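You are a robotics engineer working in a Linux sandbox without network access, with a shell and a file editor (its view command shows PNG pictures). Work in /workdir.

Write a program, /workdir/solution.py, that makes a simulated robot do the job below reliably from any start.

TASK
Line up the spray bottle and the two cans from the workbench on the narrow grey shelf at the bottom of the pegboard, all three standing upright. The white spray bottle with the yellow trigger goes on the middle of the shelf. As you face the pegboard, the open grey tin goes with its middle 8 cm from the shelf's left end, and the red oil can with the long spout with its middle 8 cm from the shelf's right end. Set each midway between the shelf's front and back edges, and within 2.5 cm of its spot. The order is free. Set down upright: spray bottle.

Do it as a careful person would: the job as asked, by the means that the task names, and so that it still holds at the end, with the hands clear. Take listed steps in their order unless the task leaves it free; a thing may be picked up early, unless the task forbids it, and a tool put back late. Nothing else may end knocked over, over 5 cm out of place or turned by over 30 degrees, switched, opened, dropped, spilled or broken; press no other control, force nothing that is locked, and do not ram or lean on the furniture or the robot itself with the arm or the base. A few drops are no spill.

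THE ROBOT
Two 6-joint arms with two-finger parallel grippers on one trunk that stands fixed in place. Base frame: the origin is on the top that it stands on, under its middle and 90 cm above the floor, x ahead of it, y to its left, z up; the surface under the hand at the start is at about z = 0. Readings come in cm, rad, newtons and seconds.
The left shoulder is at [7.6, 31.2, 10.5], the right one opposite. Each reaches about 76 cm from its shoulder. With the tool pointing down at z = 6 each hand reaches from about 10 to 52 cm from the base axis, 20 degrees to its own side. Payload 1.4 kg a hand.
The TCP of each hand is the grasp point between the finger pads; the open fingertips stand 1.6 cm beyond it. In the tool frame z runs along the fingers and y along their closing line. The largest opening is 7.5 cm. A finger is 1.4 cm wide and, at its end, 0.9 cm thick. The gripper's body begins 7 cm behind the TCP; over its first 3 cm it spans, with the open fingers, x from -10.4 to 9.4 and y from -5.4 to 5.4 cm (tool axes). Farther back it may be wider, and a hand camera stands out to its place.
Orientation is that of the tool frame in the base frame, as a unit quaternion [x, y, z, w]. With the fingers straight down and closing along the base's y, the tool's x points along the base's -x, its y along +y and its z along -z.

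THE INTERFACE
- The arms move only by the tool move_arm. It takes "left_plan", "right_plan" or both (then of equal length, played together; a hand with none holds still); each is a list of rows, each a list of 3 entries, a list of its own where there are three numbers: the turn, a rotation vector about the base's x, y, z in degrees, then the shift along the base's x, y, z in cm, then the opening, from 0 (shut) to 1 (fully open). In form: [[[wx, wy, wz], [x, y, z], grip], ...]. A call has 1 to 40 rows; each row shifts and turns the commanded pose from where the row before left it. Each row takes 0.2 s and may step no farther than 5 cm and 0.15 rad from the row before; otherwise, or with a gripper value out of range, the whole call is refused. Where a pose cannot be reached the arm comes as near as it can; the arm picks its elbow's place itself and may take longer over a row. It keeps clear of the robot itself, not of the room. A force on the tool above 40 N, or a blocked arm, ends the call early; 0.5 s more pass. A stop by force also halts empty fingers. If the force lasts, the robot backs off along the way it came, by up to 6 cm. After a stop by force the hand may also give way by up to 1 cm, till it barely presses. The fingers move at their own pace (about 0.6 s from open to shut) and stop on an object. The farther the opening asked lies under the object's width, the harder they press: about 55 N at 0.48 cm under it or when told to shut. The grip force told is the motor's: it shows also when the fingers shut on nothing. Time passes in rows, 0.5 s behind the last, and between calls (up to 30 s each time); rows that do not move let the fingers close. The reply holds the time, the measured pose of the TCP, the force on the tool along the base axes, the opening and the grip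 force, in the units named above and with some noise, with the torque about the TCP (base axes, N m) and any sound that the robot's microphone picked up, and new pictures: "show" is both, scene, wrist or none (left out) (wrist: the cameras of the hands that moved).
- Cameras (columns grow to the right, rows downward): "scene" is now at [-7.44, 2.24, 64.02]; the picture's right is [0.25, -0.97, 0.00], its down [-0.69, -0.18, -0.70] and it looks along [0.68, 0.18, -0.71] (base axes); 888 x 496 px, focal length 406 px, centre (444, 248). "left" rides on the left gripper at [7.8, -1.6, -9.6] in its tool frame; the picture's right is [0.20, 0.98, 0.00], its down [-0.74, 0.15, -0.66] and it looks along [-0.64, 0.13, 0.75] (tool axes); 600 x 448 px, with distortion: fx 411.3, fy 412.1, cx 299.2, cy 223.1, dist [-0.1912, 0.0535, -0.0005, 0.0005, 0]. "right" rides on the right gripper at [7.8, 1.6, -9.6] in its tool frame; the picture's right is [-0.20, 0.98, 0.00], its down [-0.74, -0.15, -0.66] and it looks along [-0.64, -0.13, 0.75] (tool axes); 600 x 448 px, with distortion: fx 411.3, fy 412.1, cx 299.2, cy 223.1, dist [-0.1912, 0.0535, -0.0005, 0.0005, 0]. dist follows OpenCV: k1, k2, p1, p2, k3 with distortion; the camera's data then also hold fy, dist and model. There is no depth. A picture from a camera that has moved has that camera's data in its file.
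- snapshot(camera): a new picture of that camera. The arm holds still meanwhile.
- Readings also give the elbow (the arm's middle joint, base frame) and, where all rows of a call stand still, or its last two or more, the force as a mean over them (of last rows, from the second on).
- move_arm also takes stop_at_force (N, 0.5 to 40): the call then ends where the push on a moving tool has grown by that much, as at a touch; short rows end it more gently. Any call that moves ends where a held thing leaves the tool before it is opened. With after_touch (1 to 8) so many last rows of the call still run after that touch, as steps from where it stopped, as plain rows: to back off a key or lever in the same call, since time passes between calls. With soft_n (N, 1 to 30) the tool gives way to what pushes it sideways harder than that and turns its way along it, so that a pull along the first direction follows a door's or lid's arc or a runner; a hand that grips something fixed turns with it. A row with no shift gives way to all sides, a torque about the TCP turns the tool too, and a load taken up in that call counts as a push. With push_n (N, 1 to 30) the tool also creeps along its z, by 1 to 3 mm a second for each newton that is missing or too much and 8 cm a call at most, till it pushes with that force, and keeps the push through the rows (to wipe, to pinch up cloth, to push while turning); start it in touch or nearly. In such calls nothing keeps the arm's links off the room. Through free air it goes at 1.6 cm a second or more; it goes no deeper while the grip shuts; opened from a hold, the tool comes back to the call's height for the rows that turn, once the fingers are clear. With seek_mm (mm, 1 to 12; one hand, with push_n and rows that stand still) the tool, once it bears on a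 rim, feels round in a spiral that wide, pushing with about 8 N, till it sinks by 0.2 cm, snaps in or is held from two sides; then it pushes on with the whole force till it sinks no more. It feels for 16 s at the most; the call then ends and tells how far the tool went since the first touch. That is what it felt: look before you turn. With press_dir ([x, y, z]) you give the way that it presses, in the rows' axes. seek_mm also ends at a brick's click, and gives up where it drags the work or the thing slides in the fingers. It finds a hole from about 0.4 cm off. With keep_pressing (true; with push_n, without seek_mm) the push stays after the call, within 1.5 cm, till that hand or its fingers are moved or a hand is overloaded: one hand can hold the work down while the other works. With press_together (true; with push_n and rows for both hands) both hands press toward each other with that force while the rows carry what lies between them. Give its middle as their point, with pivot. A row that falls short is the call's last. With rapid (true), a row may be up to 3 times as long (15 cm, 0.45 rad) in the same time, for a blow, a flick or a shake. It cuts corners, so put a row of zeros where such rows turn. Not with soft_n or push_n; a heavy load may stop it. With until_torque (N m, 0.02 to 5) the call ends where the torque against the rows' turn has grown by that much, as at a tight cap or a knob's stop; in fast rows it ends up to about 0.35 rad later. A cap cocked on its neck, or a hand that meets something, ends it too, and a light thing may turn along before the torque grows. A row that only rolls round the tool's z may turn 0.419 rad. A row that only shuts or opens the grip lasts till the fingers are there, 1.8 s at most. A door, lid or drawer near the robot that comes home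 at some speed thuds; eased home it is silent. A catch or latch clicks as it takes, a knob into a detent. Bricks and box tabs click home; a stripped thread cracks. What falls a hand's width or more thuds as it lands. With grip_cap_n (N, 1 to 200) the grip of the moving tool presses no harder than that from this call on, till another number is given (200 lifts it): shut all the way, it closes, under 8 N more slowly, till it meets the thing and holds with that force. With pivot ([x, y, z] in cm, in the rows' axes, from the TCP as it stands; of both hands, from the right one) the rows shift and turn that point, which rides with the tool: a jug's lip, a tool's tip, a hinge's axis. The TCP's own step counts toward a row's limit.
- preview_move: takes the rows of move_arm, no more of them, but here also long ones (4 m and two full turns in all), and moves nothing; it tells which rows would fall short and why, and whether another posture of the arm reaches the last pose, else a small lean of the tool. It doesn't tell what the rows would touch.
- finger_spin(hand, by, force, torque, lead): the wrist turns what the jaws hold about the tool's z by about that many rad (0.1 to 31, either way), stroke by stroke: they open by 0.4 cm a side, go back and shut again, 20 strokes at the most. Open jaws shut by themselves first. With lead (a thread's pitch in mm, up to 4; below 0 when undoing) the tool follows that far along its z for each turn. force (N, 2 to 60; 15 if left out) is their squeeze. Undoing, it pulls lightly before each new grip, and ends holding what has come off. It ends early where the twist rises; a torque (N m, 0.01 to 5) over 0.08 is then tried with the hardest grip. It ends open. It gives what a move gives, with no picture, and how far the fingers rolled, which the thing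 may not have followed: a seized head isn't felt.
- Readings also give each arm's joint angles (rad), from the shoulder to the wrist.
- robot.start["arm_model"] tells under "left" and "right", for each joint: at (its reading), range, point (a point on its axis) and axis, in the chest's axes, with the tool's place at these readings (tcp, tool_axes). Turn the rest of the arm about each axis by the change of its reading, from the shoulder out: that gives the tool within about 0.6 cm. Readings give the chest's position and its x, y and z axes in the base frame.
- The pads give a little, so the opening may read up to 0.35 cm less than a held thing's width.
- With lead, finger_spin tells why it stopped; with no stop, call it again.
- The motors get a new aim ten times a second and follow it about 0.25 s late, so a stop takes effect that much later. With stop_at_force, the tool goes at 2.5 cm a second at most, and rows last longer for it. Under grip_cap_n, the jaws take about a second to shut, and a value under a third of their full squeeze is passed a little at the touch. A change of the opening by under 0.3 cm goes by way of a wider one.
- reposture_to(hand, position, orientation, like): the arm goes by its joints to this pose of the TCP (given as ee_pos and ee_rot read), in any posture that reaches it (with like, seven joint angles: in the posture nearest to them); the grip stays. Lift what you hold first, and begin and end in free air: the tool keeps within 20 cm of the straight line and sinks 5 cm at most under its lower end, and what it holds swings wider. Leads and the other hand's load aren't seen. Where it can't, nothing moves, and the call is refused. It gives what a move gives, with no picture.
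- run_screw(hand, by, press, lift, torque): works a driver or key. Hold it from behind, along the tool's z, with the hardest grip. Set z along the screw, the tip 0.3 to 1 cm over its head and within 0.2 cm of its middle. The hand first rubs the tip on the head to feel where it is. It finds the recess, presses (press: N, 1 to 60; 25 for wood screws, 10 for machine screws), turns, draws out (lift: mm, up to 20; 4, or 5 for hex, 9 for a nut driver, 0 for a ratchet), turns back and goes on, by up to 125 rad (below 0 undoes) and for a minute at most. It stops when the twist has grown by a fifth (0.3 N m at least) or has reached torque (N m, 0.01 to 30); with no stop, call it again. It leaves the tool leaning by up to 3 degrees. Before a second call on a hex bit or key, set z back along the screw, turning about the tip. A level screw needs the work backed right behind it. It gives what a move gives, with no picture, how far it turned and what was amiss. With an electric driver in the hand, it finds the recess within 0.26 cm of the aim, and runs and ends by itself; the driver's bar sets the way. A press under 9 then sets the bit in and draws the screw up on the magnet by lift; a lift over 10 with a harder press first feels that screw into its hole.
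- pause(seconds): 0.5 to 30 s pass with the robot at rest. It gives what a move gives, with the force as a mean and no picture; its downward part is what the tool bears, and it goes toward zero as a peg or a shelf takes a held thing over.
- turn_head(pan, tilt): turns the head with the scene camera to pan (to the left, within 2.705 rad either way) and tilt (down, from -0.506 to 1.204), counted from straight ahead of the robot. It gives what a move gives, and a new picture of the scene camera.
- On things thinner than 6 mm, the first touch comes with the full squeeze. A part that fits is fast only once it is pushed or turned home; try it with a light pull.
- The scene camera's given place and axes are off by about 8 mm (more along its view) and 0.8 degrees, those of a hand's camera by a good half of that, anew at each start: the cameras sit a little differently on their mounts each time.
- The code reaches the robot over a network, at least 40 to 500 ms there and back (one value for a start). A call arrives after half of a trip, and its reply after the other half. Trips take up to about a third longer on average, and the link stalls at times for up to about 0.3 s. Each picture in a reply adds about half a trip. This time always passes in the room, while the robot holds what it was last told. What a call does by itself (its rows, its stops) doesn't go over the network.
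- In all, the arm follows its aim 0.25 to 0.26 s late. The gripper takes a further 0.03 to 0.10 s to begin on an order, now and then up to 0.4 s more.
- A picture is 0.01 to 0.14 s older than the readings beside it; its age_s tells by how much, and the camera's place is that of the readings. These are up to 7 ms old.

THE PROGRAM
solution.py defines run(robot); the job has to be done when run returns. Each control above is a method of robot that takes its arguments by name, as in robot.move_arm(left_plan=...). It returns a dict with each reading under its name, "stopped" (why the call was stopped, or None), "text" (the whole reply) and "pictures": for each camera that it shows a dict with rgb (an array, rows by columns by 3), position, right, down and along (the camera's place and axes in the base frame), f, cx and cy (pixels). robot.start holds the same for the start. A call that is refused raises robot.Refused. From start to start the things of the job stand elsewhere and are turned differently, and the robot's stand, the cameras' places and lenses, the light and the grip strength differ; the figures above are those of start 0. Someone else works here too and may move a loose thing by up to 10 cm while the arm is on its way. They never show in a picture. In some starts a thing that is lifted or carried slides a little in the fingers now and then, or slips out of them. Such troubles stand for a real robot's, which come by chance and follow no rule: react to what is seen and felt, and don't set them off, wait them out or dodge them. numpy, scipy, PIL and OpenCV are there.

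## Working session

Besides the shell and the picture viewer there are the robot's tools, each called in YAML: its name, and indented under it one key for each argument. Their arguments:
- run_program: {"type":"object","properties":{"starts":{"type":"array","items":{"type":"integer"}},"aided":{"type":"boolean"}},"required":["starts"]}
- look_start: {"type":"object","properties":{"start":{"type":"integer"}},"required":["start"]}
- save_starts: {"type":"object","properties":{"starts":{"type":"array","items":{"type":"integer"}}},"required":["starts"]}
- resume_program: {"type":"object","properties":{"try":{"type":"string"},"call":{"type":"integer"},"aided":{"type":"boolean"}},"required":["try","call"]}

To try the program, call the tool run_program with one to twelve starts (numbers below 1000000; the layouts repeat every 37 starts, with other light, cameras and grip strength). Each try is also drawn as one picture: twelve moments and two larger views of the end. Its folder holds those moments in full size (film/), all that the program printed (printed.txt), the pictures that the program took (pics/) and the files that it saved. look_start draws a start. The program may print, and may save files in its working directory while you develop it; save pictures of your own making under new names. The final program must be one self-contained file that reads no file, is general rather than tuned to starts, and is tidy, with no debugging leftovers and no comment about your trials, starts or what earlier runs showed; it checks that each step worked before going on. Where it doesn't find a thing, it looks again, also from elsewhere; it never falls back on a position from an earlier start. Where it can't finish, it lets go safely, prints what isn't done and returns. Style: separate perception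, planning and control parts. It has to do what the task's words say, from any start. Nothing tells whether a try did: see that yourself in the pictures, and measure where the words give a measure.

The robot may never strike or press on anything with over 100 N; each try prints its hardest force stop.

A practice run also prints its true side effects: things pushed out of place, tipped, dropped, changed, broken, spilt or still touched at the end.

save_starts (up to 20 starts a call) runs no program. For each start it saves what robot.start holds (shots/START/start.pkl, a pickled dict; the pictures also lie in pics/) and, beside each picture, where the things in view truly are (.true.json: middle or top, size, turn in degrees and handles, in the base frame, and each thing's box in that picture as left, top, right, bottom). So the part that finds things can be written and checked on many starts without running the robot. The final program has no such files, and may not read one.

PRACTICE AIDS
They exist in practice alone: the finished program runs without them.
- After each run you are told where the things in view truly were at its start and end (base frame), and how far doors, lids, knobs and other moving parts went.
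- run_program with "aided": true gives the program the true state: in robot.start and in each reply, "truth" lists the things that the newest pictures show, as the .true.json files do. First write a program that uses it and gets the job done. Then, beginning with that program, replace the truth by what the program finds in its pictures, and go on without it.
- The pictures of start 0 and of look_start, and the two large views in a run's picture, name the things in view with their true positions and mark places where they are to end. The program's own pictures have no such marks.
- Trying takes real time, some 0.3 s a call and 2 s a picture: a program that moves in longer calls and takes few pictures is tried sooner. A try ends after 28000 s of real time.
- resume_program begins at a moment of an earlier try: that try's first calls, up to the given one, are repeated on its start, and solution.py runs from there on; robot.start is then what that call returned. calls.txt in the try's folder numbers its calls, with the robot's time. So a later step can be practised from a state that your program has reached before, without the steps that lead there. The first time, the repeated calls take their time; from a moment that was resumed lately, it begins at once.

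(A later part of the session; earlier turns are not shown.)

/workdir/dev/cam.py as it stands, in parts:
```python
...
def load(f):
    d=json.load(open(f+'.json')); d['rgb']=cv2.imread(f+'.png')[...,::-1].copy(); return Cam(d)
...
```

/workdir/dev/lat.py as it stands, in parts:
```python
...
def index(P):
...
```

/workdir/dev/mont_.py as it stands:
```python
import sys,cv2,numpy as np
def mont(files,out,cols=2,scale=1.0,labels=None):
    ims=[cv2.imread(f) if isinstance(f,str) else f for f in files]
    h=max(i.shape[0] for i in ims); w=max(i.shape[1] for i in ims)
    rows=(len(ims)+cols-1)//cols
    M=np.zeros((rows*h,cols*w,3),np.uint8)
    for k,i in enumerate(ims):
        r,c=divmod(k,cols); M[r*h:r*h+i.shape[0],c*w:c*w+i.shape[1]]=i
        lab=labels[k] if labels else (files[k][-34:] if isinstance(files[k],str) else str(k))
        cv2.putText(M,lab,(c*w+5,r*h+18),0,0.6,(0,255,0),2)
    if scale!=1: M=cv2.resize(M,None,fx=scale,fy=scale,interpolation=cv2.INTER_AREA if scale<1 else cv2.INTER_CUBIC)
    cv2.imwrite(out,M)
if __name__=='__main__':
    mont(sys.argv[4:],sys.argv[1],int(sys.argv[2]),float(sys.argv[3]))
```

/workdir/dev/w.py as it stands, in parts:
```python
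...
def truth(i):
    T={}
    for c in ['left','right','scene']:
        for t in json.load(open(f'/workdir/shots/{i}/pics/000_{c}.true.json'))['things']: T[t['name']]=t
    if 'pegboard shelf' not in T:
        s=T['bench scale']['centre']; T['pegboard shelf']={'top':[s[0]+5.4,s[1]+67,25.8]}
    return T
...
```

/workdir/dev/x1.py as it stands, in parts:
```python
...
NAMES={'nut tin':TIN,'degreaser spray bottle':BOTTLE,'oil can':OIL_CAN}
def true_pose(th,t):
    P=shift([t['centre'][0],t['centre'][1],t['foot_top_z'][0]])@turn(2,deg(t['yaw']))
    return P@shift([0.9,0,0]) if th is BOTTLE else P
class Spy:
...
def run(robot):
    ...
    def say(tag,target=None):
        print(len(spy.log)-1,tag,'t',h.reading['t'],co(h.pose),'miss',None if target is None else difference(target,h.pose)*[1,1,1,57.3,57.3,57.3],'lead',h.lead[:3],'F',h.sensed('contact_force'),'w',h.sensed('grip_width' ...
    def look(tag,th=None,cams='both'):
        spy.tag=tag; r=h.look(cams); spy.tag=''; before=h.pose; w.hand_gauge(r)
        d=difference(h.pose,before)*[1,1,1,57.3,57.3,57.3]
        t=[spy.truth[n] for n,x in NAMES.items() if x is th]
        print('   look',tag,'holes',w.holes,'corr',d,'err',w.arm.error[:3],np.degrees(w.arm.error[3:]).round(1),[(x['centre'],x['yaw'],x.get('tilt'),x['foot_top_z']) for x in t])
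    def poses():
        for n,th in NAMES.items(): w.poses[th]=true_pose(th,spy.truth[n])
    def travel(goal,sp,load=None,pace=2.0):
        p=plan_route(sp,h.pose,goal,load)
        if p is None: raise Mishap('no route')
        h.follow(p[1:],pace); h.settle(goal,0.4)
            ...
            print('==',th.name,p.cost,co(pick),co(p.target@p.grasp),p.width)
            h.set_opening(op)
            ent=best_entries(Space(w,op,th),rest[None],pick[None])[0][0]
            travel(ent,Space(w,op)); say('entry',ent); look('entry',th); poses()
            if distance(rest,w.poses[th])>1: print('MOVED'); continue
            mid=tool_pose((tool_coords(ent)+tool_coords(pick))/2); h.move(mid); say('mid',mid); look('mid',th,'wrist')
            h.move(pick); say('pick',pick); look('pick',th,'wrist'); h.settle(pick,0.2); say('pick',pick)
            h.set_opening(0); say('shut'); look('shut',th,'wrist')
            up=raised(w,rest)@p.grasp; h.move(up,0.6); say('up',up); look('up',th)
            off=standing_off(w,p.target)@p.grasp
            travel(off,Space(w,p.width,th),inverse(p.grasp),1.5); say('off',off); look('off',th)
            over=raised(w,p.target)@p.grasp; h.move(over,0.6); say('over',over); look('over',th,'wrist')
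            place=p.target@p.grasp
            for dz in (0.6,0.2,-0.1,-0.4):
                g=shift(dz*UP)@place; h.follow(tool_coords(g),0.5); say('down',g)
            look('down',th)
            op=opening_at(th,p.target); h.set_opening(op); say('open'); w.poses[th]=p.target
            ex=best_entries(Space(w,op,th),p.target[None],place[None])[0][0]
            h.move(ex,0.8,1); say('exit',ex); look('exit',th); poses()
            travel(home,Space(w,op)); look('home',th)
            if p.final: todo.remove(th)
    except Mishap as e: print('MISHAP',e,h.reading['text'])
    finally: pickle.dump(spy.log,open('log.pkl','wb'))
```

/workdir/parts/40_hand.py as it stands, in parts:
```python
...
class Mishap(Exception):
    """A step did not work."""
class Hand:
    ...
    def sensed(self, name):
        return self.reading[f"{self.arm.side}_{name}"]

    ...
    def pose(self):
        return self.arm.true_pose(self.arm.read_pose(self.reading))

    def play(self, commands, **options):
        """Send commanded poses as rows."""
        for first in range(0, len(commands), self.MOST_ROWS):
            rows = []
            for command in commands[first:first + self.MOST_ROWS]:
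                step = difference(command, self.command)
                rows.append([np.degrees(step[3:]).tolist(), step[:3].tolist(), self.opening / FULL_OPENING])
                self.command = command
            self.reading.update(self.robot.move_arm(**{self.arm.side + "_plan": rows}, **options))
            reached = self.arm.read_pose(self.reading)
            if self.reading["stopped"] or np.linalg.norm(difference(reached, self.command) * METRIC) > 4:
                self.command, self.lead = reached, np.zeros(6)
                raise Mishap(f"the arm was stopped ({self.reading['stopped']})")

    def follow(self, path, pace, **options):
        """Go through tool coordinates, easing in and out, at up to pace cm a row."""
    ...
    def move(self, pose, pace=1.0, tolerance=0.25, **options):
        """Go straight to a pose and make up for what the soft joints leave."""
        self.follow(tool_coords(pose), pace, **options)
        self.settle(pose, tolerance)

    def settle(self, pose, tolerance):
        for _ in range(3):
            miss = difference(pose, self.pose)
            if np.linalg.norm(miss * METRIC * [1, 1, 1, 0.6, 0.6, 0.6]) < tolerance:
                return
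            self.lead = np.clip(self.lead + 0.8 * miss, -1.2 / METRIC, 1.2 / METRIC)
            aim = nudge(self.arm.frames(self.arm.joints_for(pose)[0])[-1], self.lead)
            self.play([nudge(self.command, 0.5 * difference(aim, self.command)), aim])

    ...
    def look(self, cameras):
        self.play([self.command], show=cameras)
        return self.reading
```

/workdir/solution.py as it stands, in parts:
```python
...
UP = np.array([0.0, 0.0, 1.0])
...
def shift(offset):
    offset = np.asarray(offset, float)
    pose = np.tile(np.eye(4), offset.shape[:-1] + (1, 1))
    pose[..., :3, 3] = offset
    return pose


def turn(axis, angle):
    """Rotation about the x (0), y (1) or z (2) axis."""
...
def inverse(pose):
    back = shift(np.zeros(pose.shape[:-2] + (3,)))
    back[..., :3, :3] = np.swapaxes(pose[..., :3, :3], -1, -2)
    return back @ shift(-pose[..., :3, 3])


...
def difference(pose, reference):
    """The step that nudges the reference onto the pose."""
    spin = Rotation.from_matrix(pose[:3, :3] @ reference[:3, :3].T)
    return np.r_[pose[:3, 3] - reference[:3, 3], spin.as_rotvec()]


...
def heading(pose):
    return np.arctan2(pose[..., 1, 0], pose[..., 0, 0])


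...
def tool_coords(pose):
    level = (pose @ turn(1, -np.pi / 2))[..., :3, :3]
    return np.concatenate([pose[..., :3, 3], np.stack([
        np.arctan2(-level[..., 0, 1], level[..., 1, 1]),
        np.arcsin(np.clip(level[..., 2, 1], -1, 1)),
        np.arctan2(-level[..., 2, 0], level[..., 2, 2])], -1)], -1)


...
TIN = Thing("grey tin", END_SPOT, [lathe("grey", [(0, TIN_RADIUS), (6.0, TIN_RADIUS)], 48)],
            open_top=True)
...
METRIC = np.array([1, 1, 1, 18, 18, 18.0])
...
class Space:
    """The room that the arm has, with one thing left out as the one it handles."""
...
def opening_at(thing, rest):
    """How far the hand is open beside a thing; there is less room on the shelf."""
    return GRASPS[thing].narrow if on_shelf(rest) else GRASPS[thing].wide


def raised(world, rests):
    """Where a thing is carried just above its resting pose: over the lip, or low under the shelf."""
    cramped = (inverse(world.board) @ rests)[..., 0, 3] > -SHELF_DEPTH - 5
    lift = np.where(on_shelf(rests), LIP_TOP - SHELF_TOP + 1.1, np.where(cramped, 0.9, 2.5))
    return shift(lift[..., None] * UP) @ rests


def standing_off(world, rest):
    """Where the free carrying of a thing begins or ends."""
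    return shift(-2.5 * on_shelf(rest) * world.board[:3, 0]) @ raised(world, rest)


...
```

```bash
cd /workdir && cut -c1-230 runs/005_start0/printed.txt | head -90
```

```text
board [53.92 28.07  0.  ] 0.4819550570743908 [47.7, 27.0, 25.8]
2 home t 5.8 [24.2  48.52 32.82 14.97  0.04 42.29] miss [ 0.19 -0.13  0.18  0.04 -0.29  0.03] lead [0. 0. 0.] F [0.5, 1.1, 2.9] w 7.52 0.1
mount 0.952152621587171 [ 8.61 -1.54 -9.96]
   look home holes 114 corr [ 0.26 -0.43 -0.25 -5.28 -0.72  2.79] err [0.11 0.23 0.13] [ 0.2  0.5  0.2  1.   1.  -4.8] []
== spray bottle 12.130952670901802 [33.9  23.01 21.    5.    0.   -0.  ] [47.1 27.  46.8 -0.   0.  -0. ] 2.4
6 entry t 15.0 [27.85 22.51 20.95  4.57 -0.23  0.24] miss [ 0.08 -0.03  0.05  0.25 -0.22  0.43] lead [0. 0. 0.] F [0.1, 0.3, 0.4] w 7.52 0.0
   look entry holes 242 corr [ 0.49  0.39  0.08  0.79 -0.82  0.51] err [0.49 0.15 0.14] [ 1.2 -0.6  1.3 -1.1  1.5 -2.2] [([33.8, 23.0, 11.2], 5.0, 0, [0.0, 22.5])]
9 mid t 19.2 [30.99 22.78 20.92  5.25  0.38  0.15] miss [-0.08 -0.03  0.08 -0.36 -0.18 -0.25] lead [ 0.1  -0.12  0.19] F [-1.8, 0.3, -2.5] w 7.52 0.1
   look mid holes 188 corr [-0.02 -0.08 -0.15 -0.3   0.23  0.06] err [0.48 0.11 0.13] [ 1.1 -0.5  1.3 -0.8  1.4 -2.8] [([33.8, 23.0, 11.2], 5.0, 0, [0.0, 22.5])]
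11 pick t 22.0 [33.94 22.93 20.99  4.89 -0.16  0.01] miss [-0.04  0.08  0.01  0.16 -0.    0.11] lead [ 0.1  -0.12  0.19] F [-1.9, -0.7, -0.4] w 7.52 0.0
   look pick holes 100 corr [ 0.1  -0.12 -0.32  0.23  0.76  0.07] err [0.55 0.07 0.06] [ 1.   0.1  1.   0.   1.2 -3.2] [([33.8, 23.0, 11.2], 5.0, 0, [0.0, 22.5])]
15 pick t 26.5 [33.92 23.08 20.88  5.02  0.04  0.01] miss [-0.02 -0.07  0.12 -0.03 -0.02 -0.02] lead [ 0.01  0.01 -0.02] F [1.3, -1.5, 1.1] w 7.52 0.0
16 shut t 28.0 [33.92 23.04 20.89  5.02  0.2   0.09] miss None lead [ 0.01  0.01 -0.02] F [0.0, -0.2, -0.9] w 2.38 55.4
   look shut holes 130 corr [ 0.02 -0.02  0.02 -0.06  0.01  0.1 ] err [0.56 0.04 0.06] [ 0.9  0.2  0.9  0.   1.1 -3.3] [([33.8, 23.0, 11.2], 5.0, 0, [0.0, 22.5])]
21 up t 34.6 [33.89 23.16 22.71  4.97 -0.18  0.21] miss [ 0.01 -0.15  0.79  0.2  -0.2   0.03] lead [ 0.19 -0.07  1.2 ] F [0.9, -0.9, -4.9] w 2.38 55.5
   look up holes 146 corr [-0.04 -0.08 -0.18  0.04  0.36 -0.17] err [0.54 0.03 0.06] [ 0.9  0.2  1.   0.4  1.2 -3.5] [([33.6, 23.0, 12.9], 5.0, 1, [1.6, 24.2])]
26 off t 47.8 [44.62 26.98 48.27  0.01 -0.05  1.  ] miss [-0.02  0.02  1.03  0.05 -1.   -0.01] lead [-0.   -0.05  1.2 ] F [-0.7, -0.3, -5.6] w 2.38 55.4
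   look off holes 93 corr [-0.33 -0.07 -0.14 -0.56  0.37  0.08] err [ 0.56 -0.03 -0.03] [ 0.8 -0.2  0.9  1.3  1.  -4.1] [([43.9, 26.7, 38.4], 0.0, 2, [27.1, 49.8])]
31 over t 54.8 [47.09 27.04 47.95  0.01  0.06  1.86] miss [ 0.01 -0.04  1.35 -0.06 -1.86 -0.01] lead [ 0.06 -0.05  1.2 ] F [0.1, -0.4, -5.4] w 2.38 55.7
   look over holes 68 corr [-0.01 -0.11 -0.03 -0.    0.13 -0.1 ] err [ 0.57 -0.04 -0.01] [ 0.6 -0.2  0.9  1.4  1.  -4.2] [([46.6, 26.9, 38.2], 0.0, 2, [26.8, 49.6])]
33 down t 57.6 [47.16 27.03 46.67 -0.14 -0.09  0.54] miss [-0.06 -0.03  0.73  0.09 -0.54  0.14] lead [ 0.06 -0.05  1.2 ] F [1.4, -0.9, 0.7] w 2.38 54.7
34 down t 58.9 [47.16 27.11 46.63 -0.08 -0.17 -0.11] miss [-0.06 -0.11  0.37  0.17  0.11  0.08] lead [ 0.06 -0.05  1.2 ] F [1.7, -1.3, 2.0] w 2.38 55.0
35 down t 60.2 [47.14 27.06 46.63 -0.09 -0.16 -0.44] miss [-0.04 -0.06  0.07  0.16  0.44  0.09] lead [ 0.06 -0.05  1.2 ] F [0.5, -0.9, 1.5] w 2.38 54.7
36 down t 61.5 [47.18 27.09 46.61 -0.28 -0.32 -1.08] miss [-0.08 -0.09 -0.21  0.32  1.08  0.28] lead [ 0.06 -0.05  1.2 ] F [0.1, 0.5, 2.8] w 2.38 54.7
   look down holes 69 corr [ 0.01  0.    0.16  0.03 -0.28  0.19] err [ 0.59 -0.07 -0.  ] [ 0.5 -0.2  0.8  1.2  0.7 -4.1] [([47.2, 27.0, 37.1], 0.0, 1, [25.7, 48.5])]
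38 open t 64.1 [47.32 26.99 47.46 -0.01 -0.42 -3.23] miss None lead [ 0.06 -0.05  1.2 ] F [0.2, -0.5, 1.0] w 5.99 0.2
40 exit t 68.0 [40.97 27.04 47.13 -0.16 -0.3  -1.04] miss [ 0.13 -0.04 -0.33  0.3   1.04  0.16] lead [-0.08 -0.02  0.18] F [-0.1, 0.3, 0.4] w 5.99 0.0
   look exit holes 102 corr [-0.08  0.16  0.11  0.02 -0.2   0.07] err [ 0.6   0.06 -0.03] [ 0.5 -0.3  0.6  1.3  0.6 -4.1] [([47.5, 26.9, 37.0], 0.0, 0, [25.8, 48.3])]
   look home holes 121 corr [-0.03  0.1   0.11 -0.7  -0.54 -0.08] err [0.39 0.11 0.07] [ 0.7  0.1  0.5  1.2  1.4 -4.4] [([47.5, 26.9, 37.0], 0.0, 0, [25.8, 48.3])]
== oil can 21.876186021550346 [ 33.8  -3.   10.5 -31.    0.   10. ] [47.9 11.  36.3 30.   0.  10. ] 0.5259479107087619
45 entry t 84.5 [ 28.75   0.28  11.62 -30.88   0.34   9.87] miss [-0.01 -0.23 -0.08 -0.22  0.29 -0.12] lead [-0.08 -0.02  0.18] F [-0.7, 3.7, -0.4] w 6.47 0.1
   look entry holes 53 corr [ 0.45  0.17 -0.21  0.86 -0.71  0.46] err [ 0.49  0.03 -0.12] [ 1.2  0.4  0.5  0.7  1.2 -3.2] [([33.8, -3.0, 9.4], -1.0, 0, [0.0, 18.9])]
48 mid t 88.7 [ 31.28  -1.48  11.13 -31.21   0.     9.84] miss [-0.01  0.01 -0.11  0.08  0.14  0.21] lead [ 0.   -0.09  0.05] F [-0.7, 1.2, -0.7] w 6.47 0.1
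   look mid holes 40 corr [-0.08 -0.12 -0.07  0.03  0.1  -0.33] err [ 0.49  0.03 -0.14] [ 1.1  0.5  0.5  0.7  1.5 -3.2] [([33.8, -3.0, 9.4], -1.0, 0, [0.0, 18.9])]
50 pick t 91.7 [ 33.75  -2.91  10.45 -31.34  -0.32  10.17] miss [ 0.05 -0.09  0.05  0.19 -0.31  0.34] lead [ 0.   -0.09  0.05] F [-2.8, 2.6, 0.8] w 6.47 0.0
   look pick holes 22 corr [-0.08 -0.02 -0.02 -0.11  0.03 -0.  ] err [ 0.47  0.02 -0.15] [ 1.   0.5  0.6  0.6  1.4 -3.3] [([33.8, -3.0, 9.4], -1.0, 0, [0.0, 18.9])]
51 pick t 92.6 [ 33.68  -2.93  10.44 -31.34  -0.43  10.13] miss [ 0.12 -0.07  0.06  0.3  -0.34  0.34] lead [ 0.   -0.09  0.05] F [-1.6, 1.0, 1.2] w 6.47 0.0
52 shut t 94.4 [ 33.72  -2.96  10.46 -31.37  -0.23  10.02] miss None lead [ 0.   -0.09  0.05] F [-1.1, 0.5, 0.7] w 0.49 55.4
   look shut holes 18 corr [-0.01 -0.03 -0.    0.01 -0.01 -0.06] err [ 0.47  0.02 -0.15] [ 1.   0.5  0.6  0.6  1.4 -3.3] [([33.8, -3.1, 9.5], -1.0, 0, [0.0, 18.9])]
56 up t 99.9 [ 33.85  -2.98  12.91 -31.03   0.14  10.35] miss [-0.05 -0.02  0.09 -0.3  -0.23  0.03] lead [ 0.2  -0.18  0.61] F [0.0, -2.1, -2.6] w 0.42 55.7
   look up holes 24 corr [-0.02 -0.   -0.08  0.14 -0.02  0.14] err [ 0.46 -0.   -0.17] [ 0.9  0.6  0.6  0.6  1.2 -3.2] [([33.6, -2.9, 10.5], -2.0, 1, [0.9, 20.1])]
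59 off t 111.3 [45.46 10.98 38.84 29.97 -0.29 10.05] miss [-0.06  0.02 -0.04  0.27  0.1   0.03] lead [0.03 0.06 0.33] F [0.9, -0.1, 0.0] w 0.42 54.8
   look off holes 90 corr [-0.31  0.08  0.52  0.3  -1.01 -0.02] err [ 0.59  0.26 -0.42] [ 0.1  0.4 -0.2  0.1 -0.  -2.3] [([45.0, 11.0, 37.0], 57.0, 2, [27.4, 46.5])]
62 over t 115.8 [47.92 10.99 38.88 30.26 -0.12  9.86] miss [-0.02  0.01 -0.08  0.04  0.18 -0.26] lead [ 0.19 -0.09  0.15] F [-1.5, 2.5, -5.8] w 0.42 54.7
   look over holes 76 corr [-0.07 -0.11  0.02 -0.05  0.01 -0.13] err [ 0.59  0.23 -0.4 ] [-0.1  0.4 -0.1  0.2 -0.  -2.5] [([47.6, 10.8, 36.5], 57.0, 1, [26.9, 46.0])]
64 down t 118.9 [48.03 11.04 37.61 30.64 -1.62  9.04] miss [-0.13 -0.04 -0.71  0.91  1.65 -0.66] lead [ 0.19 -0.09  0.15] F [-0.5, -0.6, 3.6] w 0.42 54.8
65 down t 120.6 [48.07 11.12 37.54 30.82 -1.91  8.54] miss [-0.17 -0.12 -1.04  0.91  2.23 -0.85] lead [ 0.19 -0.09  0.15] F [0.8, -3.4, 8.8] w 0.42 55.0
66 down t 122.5 [48.07 11.16 37.51 31.3  -2.36  7.99] miss [-0.17 -0.16 -1.31  1.01  2.93 -1.34] lead [ 0.19 -0.09  0.15] F [0.4, -2.3, 9.8] w 0.42 54.8
67 down t 124.4 [48.04 11.28 37.51 31.77 -3.01  7.68] miss [-0.14 -0.28 -1.61  1.39  3.53 -1.83] lead [ 0.19 -0.09  0.15] F [0.9, -1.5, 11.2] w 0.42 54.9
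   look down holes 57 corr [-0.02  0.09  0.25 -0.02 -0.4   0.3 ] err [ 0.6   0.24 -0.4 ] [-0.1  0.3 -0.3 -0.1 -0.4 -2.1] [([47.8, 11.3, 35.3], 59.0, 2, [25.8, 44.9])]
69 open t 127.0 [47.98 11.17 36.52 30.96 -1.02  8.87] miss None lead [ 0.19 -0.09  0.15] F [0.3, -1.3, 1.8] w 3.26 0.1
70 exit t 129.7 [42.9   8.12 37.41 30.1  -0.5  10.03] miss [-0.12 -0.07 -0.07  0.45  0.22 -0.1 ] lead [ 0.19 -0.09  0.15] F [0.3, 2.5, -2.0] w 3.26 0.0
   look exit holes 116 corr [-0.01  0.16 -0.21  0.03  0.4   0.31] err [ 0.45  0.16 -0.42] [ 0.3  0.4 -0.2  0.3 -0.1 -2.5] [([47.9, 11.1, 35.2], 59.0, 0, [25.8, 44.7])]
   look home holes 103 corr [-0.06 -0.76  0.21 -2.96 -0.66  0.91] err [ 0.4   0.23 -0.26] [ 0.3  0.4 -0.6  1.8  0.9 -4.8] [([47.9, 11.1, 35.2], 59.0, 0, [25.8, 44.7])]
== grey tin 39.78166114245063 [47.06 39.35  5.3   6.    0.   30.  ] [47.51 47.14 31.1  15.    0.   30.  ] 0.6802540547338389
75 entry t 144.1 [42.06 38.69  8.4   6.14 -0.2  29.85] miss [-0.17  0.12 -0.1   0.18  0.17 -0.14] lead [ 0.19 -0.09  0.15] F [-1.5, 0.9, 1.0] w 4.24 0.0
   look entry holes 11 corr [-0.09  0.24 -0.16  0.79  0.44  0.19] err [ 0.41  0.23 -0.27] [ 0.4  0.5 -0.6  2.   0.4 -4.1] [([46.8, 35.2, 3.0], 96.0, 0, [0.0, 6.0])]
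77 mid t 147.1 [44.41 39.11  6.77  6.29 -0.13 30.01] miss [ 0.07 -0.04  0.03  0.13  0.   -0.29] lead [ 0.19 -0.09  0.15] F [-3.3, -0.9, 0.7] w 4.24 0.0
   look mid holes 0 corr [0. 0. 0. 0. 0. 0.] err [ 0.41  0.23 -0.27] [ 0.4  0.5 -0.6  2.   0.4 -4.1] [([46.8, 35.2, 3.0], 96.0, 0, [0.0, 6.0])]
79 pick t 150.3 [47.1  39.23  5.36  5.97 -0.19 29.94] miss [-0.04  0.12 -0.06  0.18  0.08  0.03] lead [ 0.19 -0.09  0.15] F [-3.1, 0.2, 0.4] w 4.24 0.0
   look pick holes 0 corr [0. 0. 0. 0. 0. 0.] err [ 0.41  0.23 -0.27] [ 0.4  0.5 -0.6  2.   0.4 -4.1] [([46.8, 35.2, 3.0], 96.0, 0, [0.0, 6.0])]
80 pick t 151.2 [47.1  39.23  5.37  5.97 -0.19 29.94] miss [-0.04  0.12 -0.07  0.18  0.08  0.03] lead [ 0.19 -0.09  0.15] F [-3.4, 0.1, 0.4] w 4.24 0.1
81 shut t 152.7 [47.17 39.36  5.45  6.18 -0.06 29.77] miss None lead [ 0.19 -0.09  0.15] F [-1.9, -1.6, 0.3] w 0.75 54.7
   look shut holes 0 corr [0. 0. 0. 0. 0. 0.] err [ 0.41  0.23 -0.27] [ 0.4  0.5 -0.6  2.   0.4 -4.1] [([47.6, 35.3, 3.1], 105.0, 1, [0.0, 6.2])]
85 up t 157.6 [47.13 39.36  6.28  6.19 -0.04 30.02] miss [-0.07 -0.01 -0.08  0.04 -0.02 -0.19] lead [ 0.44 -0.03  0.68] F [-2.7, -1.0, -2.4] w 0.75 55.0
   look up holes 0 corr [0. 0. 0. 0. 0. 0.] err [ 0.41  0.23 -0.27] [ 0.4  0.5 -0.6  2.   0.4 -4.1] [([47.5, 35.3, 3.8], 105.0, 1, [0.7, 6.9])]
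87 off t 168.4 [45.04 47.12 33.53 14.9  -0.34 30.13] miss [-0.03  0.02  0.07  0.36 -0.04  0.1 ] lead [ 0.44 -0.03  0.68] F [2.0, 0.5, -0.6] w 0.69 54.7
   look off holes 52 corr [ 0.06 -0.12 -0.01 -0.47 -0.1   0.08] err [ 0.42  0.22 -0.26] [ 0.3  0.5 -0.6  2.   0.5 -4.6] [([46.1, 43.3, 31.0], 115.0, 3, [27.7, 34.3])]
92 over t 175.1 [47.35 47.02 33.3  15.14  0.32 30.79] miss [ 0.16  0.12  0.3  -0.11 -0.84 -0.15] lead [0.9  0.08 1.2 ] F [-2.1, 1.8, 1.9] w 0.69 55.2
   look over holes 48 corr [-0.08  0.08  0.01  0.05  0.08  0.06] err [ 0.43  0.24 -0.25] [ 0.5  0.4 -0.6  2.1  0.5 -4.5] [([48.2, 43.5, 30.7], 115.0, 3, [27.4, 33.9])]
94 down t 178.1 [47.22 47.11 31.61 15.47  0.61 30.65] miss [ 0.28  0.03  0.09 -0.42 -0.79 -0.47] lead [0.9  0.08 1.2 ] F [-3.3, 2.9, 4.9] w 0.69 55.1
95 down t 179.6 [47.2  47.16 31.5  15.52  0.65 30.23] miss [ 0.31 -0.02 -0.2  -0.57 -0.39 -0.52] lead [0.9  0.08 1.2 ] F [-3.9, 1.7, 7.3] w 0.69 54.5
96 down t 181.1 [47.13 47.24 31.44 15.56  0.64 29.55] miss [ 0.38 -0.1  -0.44 -0.74  0.26 -0.55] lead [0.9  0.08 1.2 ] F [-7.0, -0.5, 9.3] w 0.69 55.4
97 down t 182.7 [47.13 47.23 31.38 15.55  0.61 29.3 ] miss [ 0.38 -0.09 -0.68 -0.77  0.52 -0.54] lead [0.9  0.08 1.2 ] F [-10.1, 1.4, 11.8] w 0.69 54.7
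   look down holes 42 corr [-0.07  0.02  0.2   0.16 -0.24  0.19] err [ 0.41  0.23 -0.24] [ 0.5  0.3 -0.7  2.1  0.3 -4.6] [([48.1, 43.6, 29.1], 116.0, 4, [25.7, 32.4])]
99 open t 185.2 [48.01 47.53 31.97 15.57  0.85 26.83] miss None lead [0.9  0.08 1.2 ] F [-0.6, -0.1, 3.0] w 3.2 0.1
101 exit t 188.6 [47.7  47.18 36.29 15.01 -0.34 29.17] miss [-0.19 -0.04 -0.39  0.11  0.89 -0.01] lead [ 0.14 -0.12  0.17] F [1.3, 0.0, 2.2] w 3.2 0.0
   look exit holes 53 corr [ 0.21 -0.22 -0.12 -0.14 -0.08 -0.41] err [ 0.41  0.18 -0.3 ] [ 0.2  0.5 -0.7  1.9  0.5 -4.6] [([48.0, 43.5, 28.8], 116.0, 0, [25.8, 31.8])]
   look home holes 99 corr [ 0.01  0.04  0.13 -0.27 -0.4  -0.25] err [ 0.24  0.21 -0.24] [ 0.2  0.7 -0.9  1.8  1.1 -4.7] [([48.0, 43.5, 28.8], 116.0, 0, [25.8, 31.8])]
```

View /workdir/runs/005_start0/film.png

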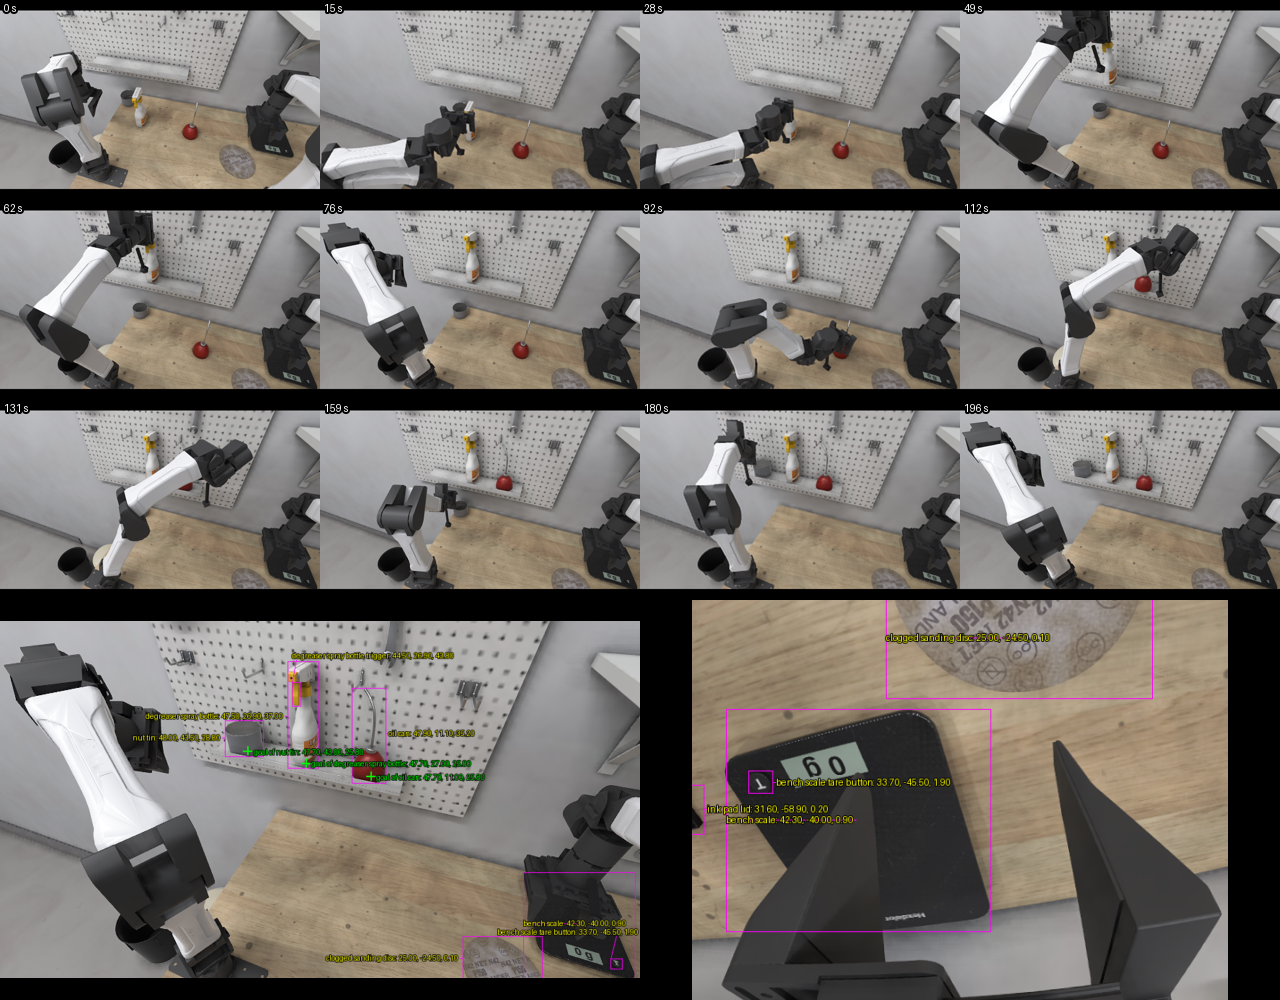

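```bash
cd /workdir && cat > dev/v1.py <<'EOF'
import pickle,sys,numpy as np
from mont_ import mont
log=pickle.load(open(f'/workdir/runs/{sys.argv[1]}/log.pkl','rb')); cam=sys.argv[2]; tags=sys.argv[3].split(',')
ims=[];lab=[]
for k,(tag,r) in enumerate(log):
    if (tag in tags or str(k) in tags) and cam in r.get('pictures',{}): ims.append(np.ascontiguousarray(r['pictures'][cam]['rgb'][...,::-1])); lab.append(f'{k} {tag}')
mont(ims,'/workdir/v/a.png',int(sys.argv[4]),float(sys.argv[5]),lab)
EOF
cd dev && python3 v1.py 005_start0 left entry,pick,up,over 4 0.7
```

```text
(no output)
```

View /workdir/v/a.png

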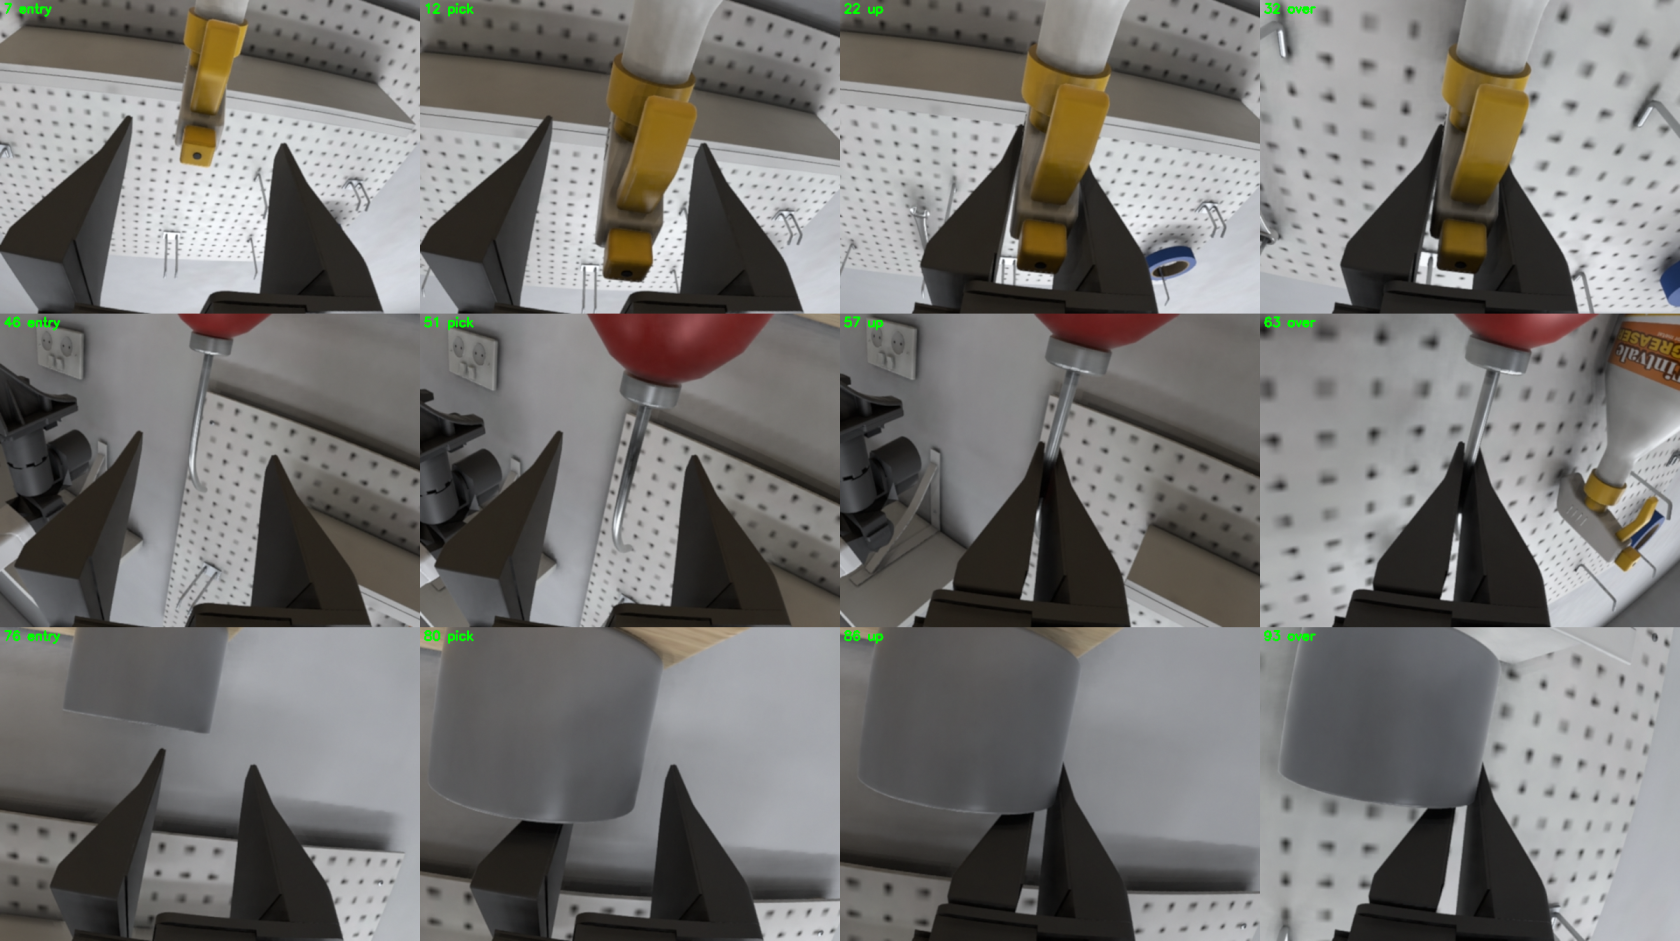

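```bash
cd /workdir && python3 - <<'EOF'
p='parts/40_hand.py'; s=open(p).read()
s=s.replace("-1.2 / METRIC, 1.2 / METRIC","-3.0 / METRIC, 3.0 / METRIC").replace("* METRIC) > 4:","* METRIC) > 5:")
open(p,'w').write(s)
p='dev/x1.py'; s=open(p).read()
a=s.index("            up=raised(w,rest)"); b=s.index("            op=opening_at(th,p.target)")
s=s[:a]+'''            free=h.lead.copy()
            def grip():
                t=[spy.truth[n] for n,x in NAMES.items() if x is th][0]; P=true_pose(th,t); P[2,3]=t['centre'][2]-th.height/2
                if th is TIN: P=shift(P[:3,3])@turn(2,heading(h.pose@inverse(p.grasp)))
                g=inverse(P)@h.pose; print('      grip',difference(g,p.grasp)*[1,1,1,57.3,57.3,57.3])
                if h.sensed('grip_width')<0.15: raise Mishap('lost')
                return shift(g[:3,3]-p.grasp[:3,3])@p.grasp
            up=raised(w,rest)@p.grasp; h.move(up,0.6); say('up',up); look('up',th,'wrist'); g=grip()
            off=standing_off(w,p.target)@g
            travel(off,Space(w,p.width,th),inverse(g),1.5); say('off',off); look('off',th); g=grip()
            over=raised(w,p.target)@g; h.move(over,0.6); say('over',over); look('over',th,'wrist'); g=grip()
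            place=p.target@g
            h.follow(tool_coords(place),0.5); say('touch',place); h.lead=free; h.follow(tool_coords(shift(-0.2*UP)@place),0.4); say('down',place)
            look('down',th,'wrist')
'''+s[b:]
s=s.replace("h.move(ex,0.8,1); say('exit',ex); look('exit',th); poses()","h.move(ex,0.8,1); look('exit',th,'wrist'); poses()")
s=s.replace("    except Mishap as e: print('MISHAP',e,h.reading['text'])","    except Mishap as e: print('MISHAP',e,h.reading['text'][:300]); look('mishap')")
s=s.replace("'err',w.arm.error[:3],np.degrees(w.arm.error[3:]).round(1),","")
open(p,'w').write(s)
EOF
cat parts/[1234]*.py dev/x1.py > solution.py && python3 -c "import solution"
```

```text
(no output)
```

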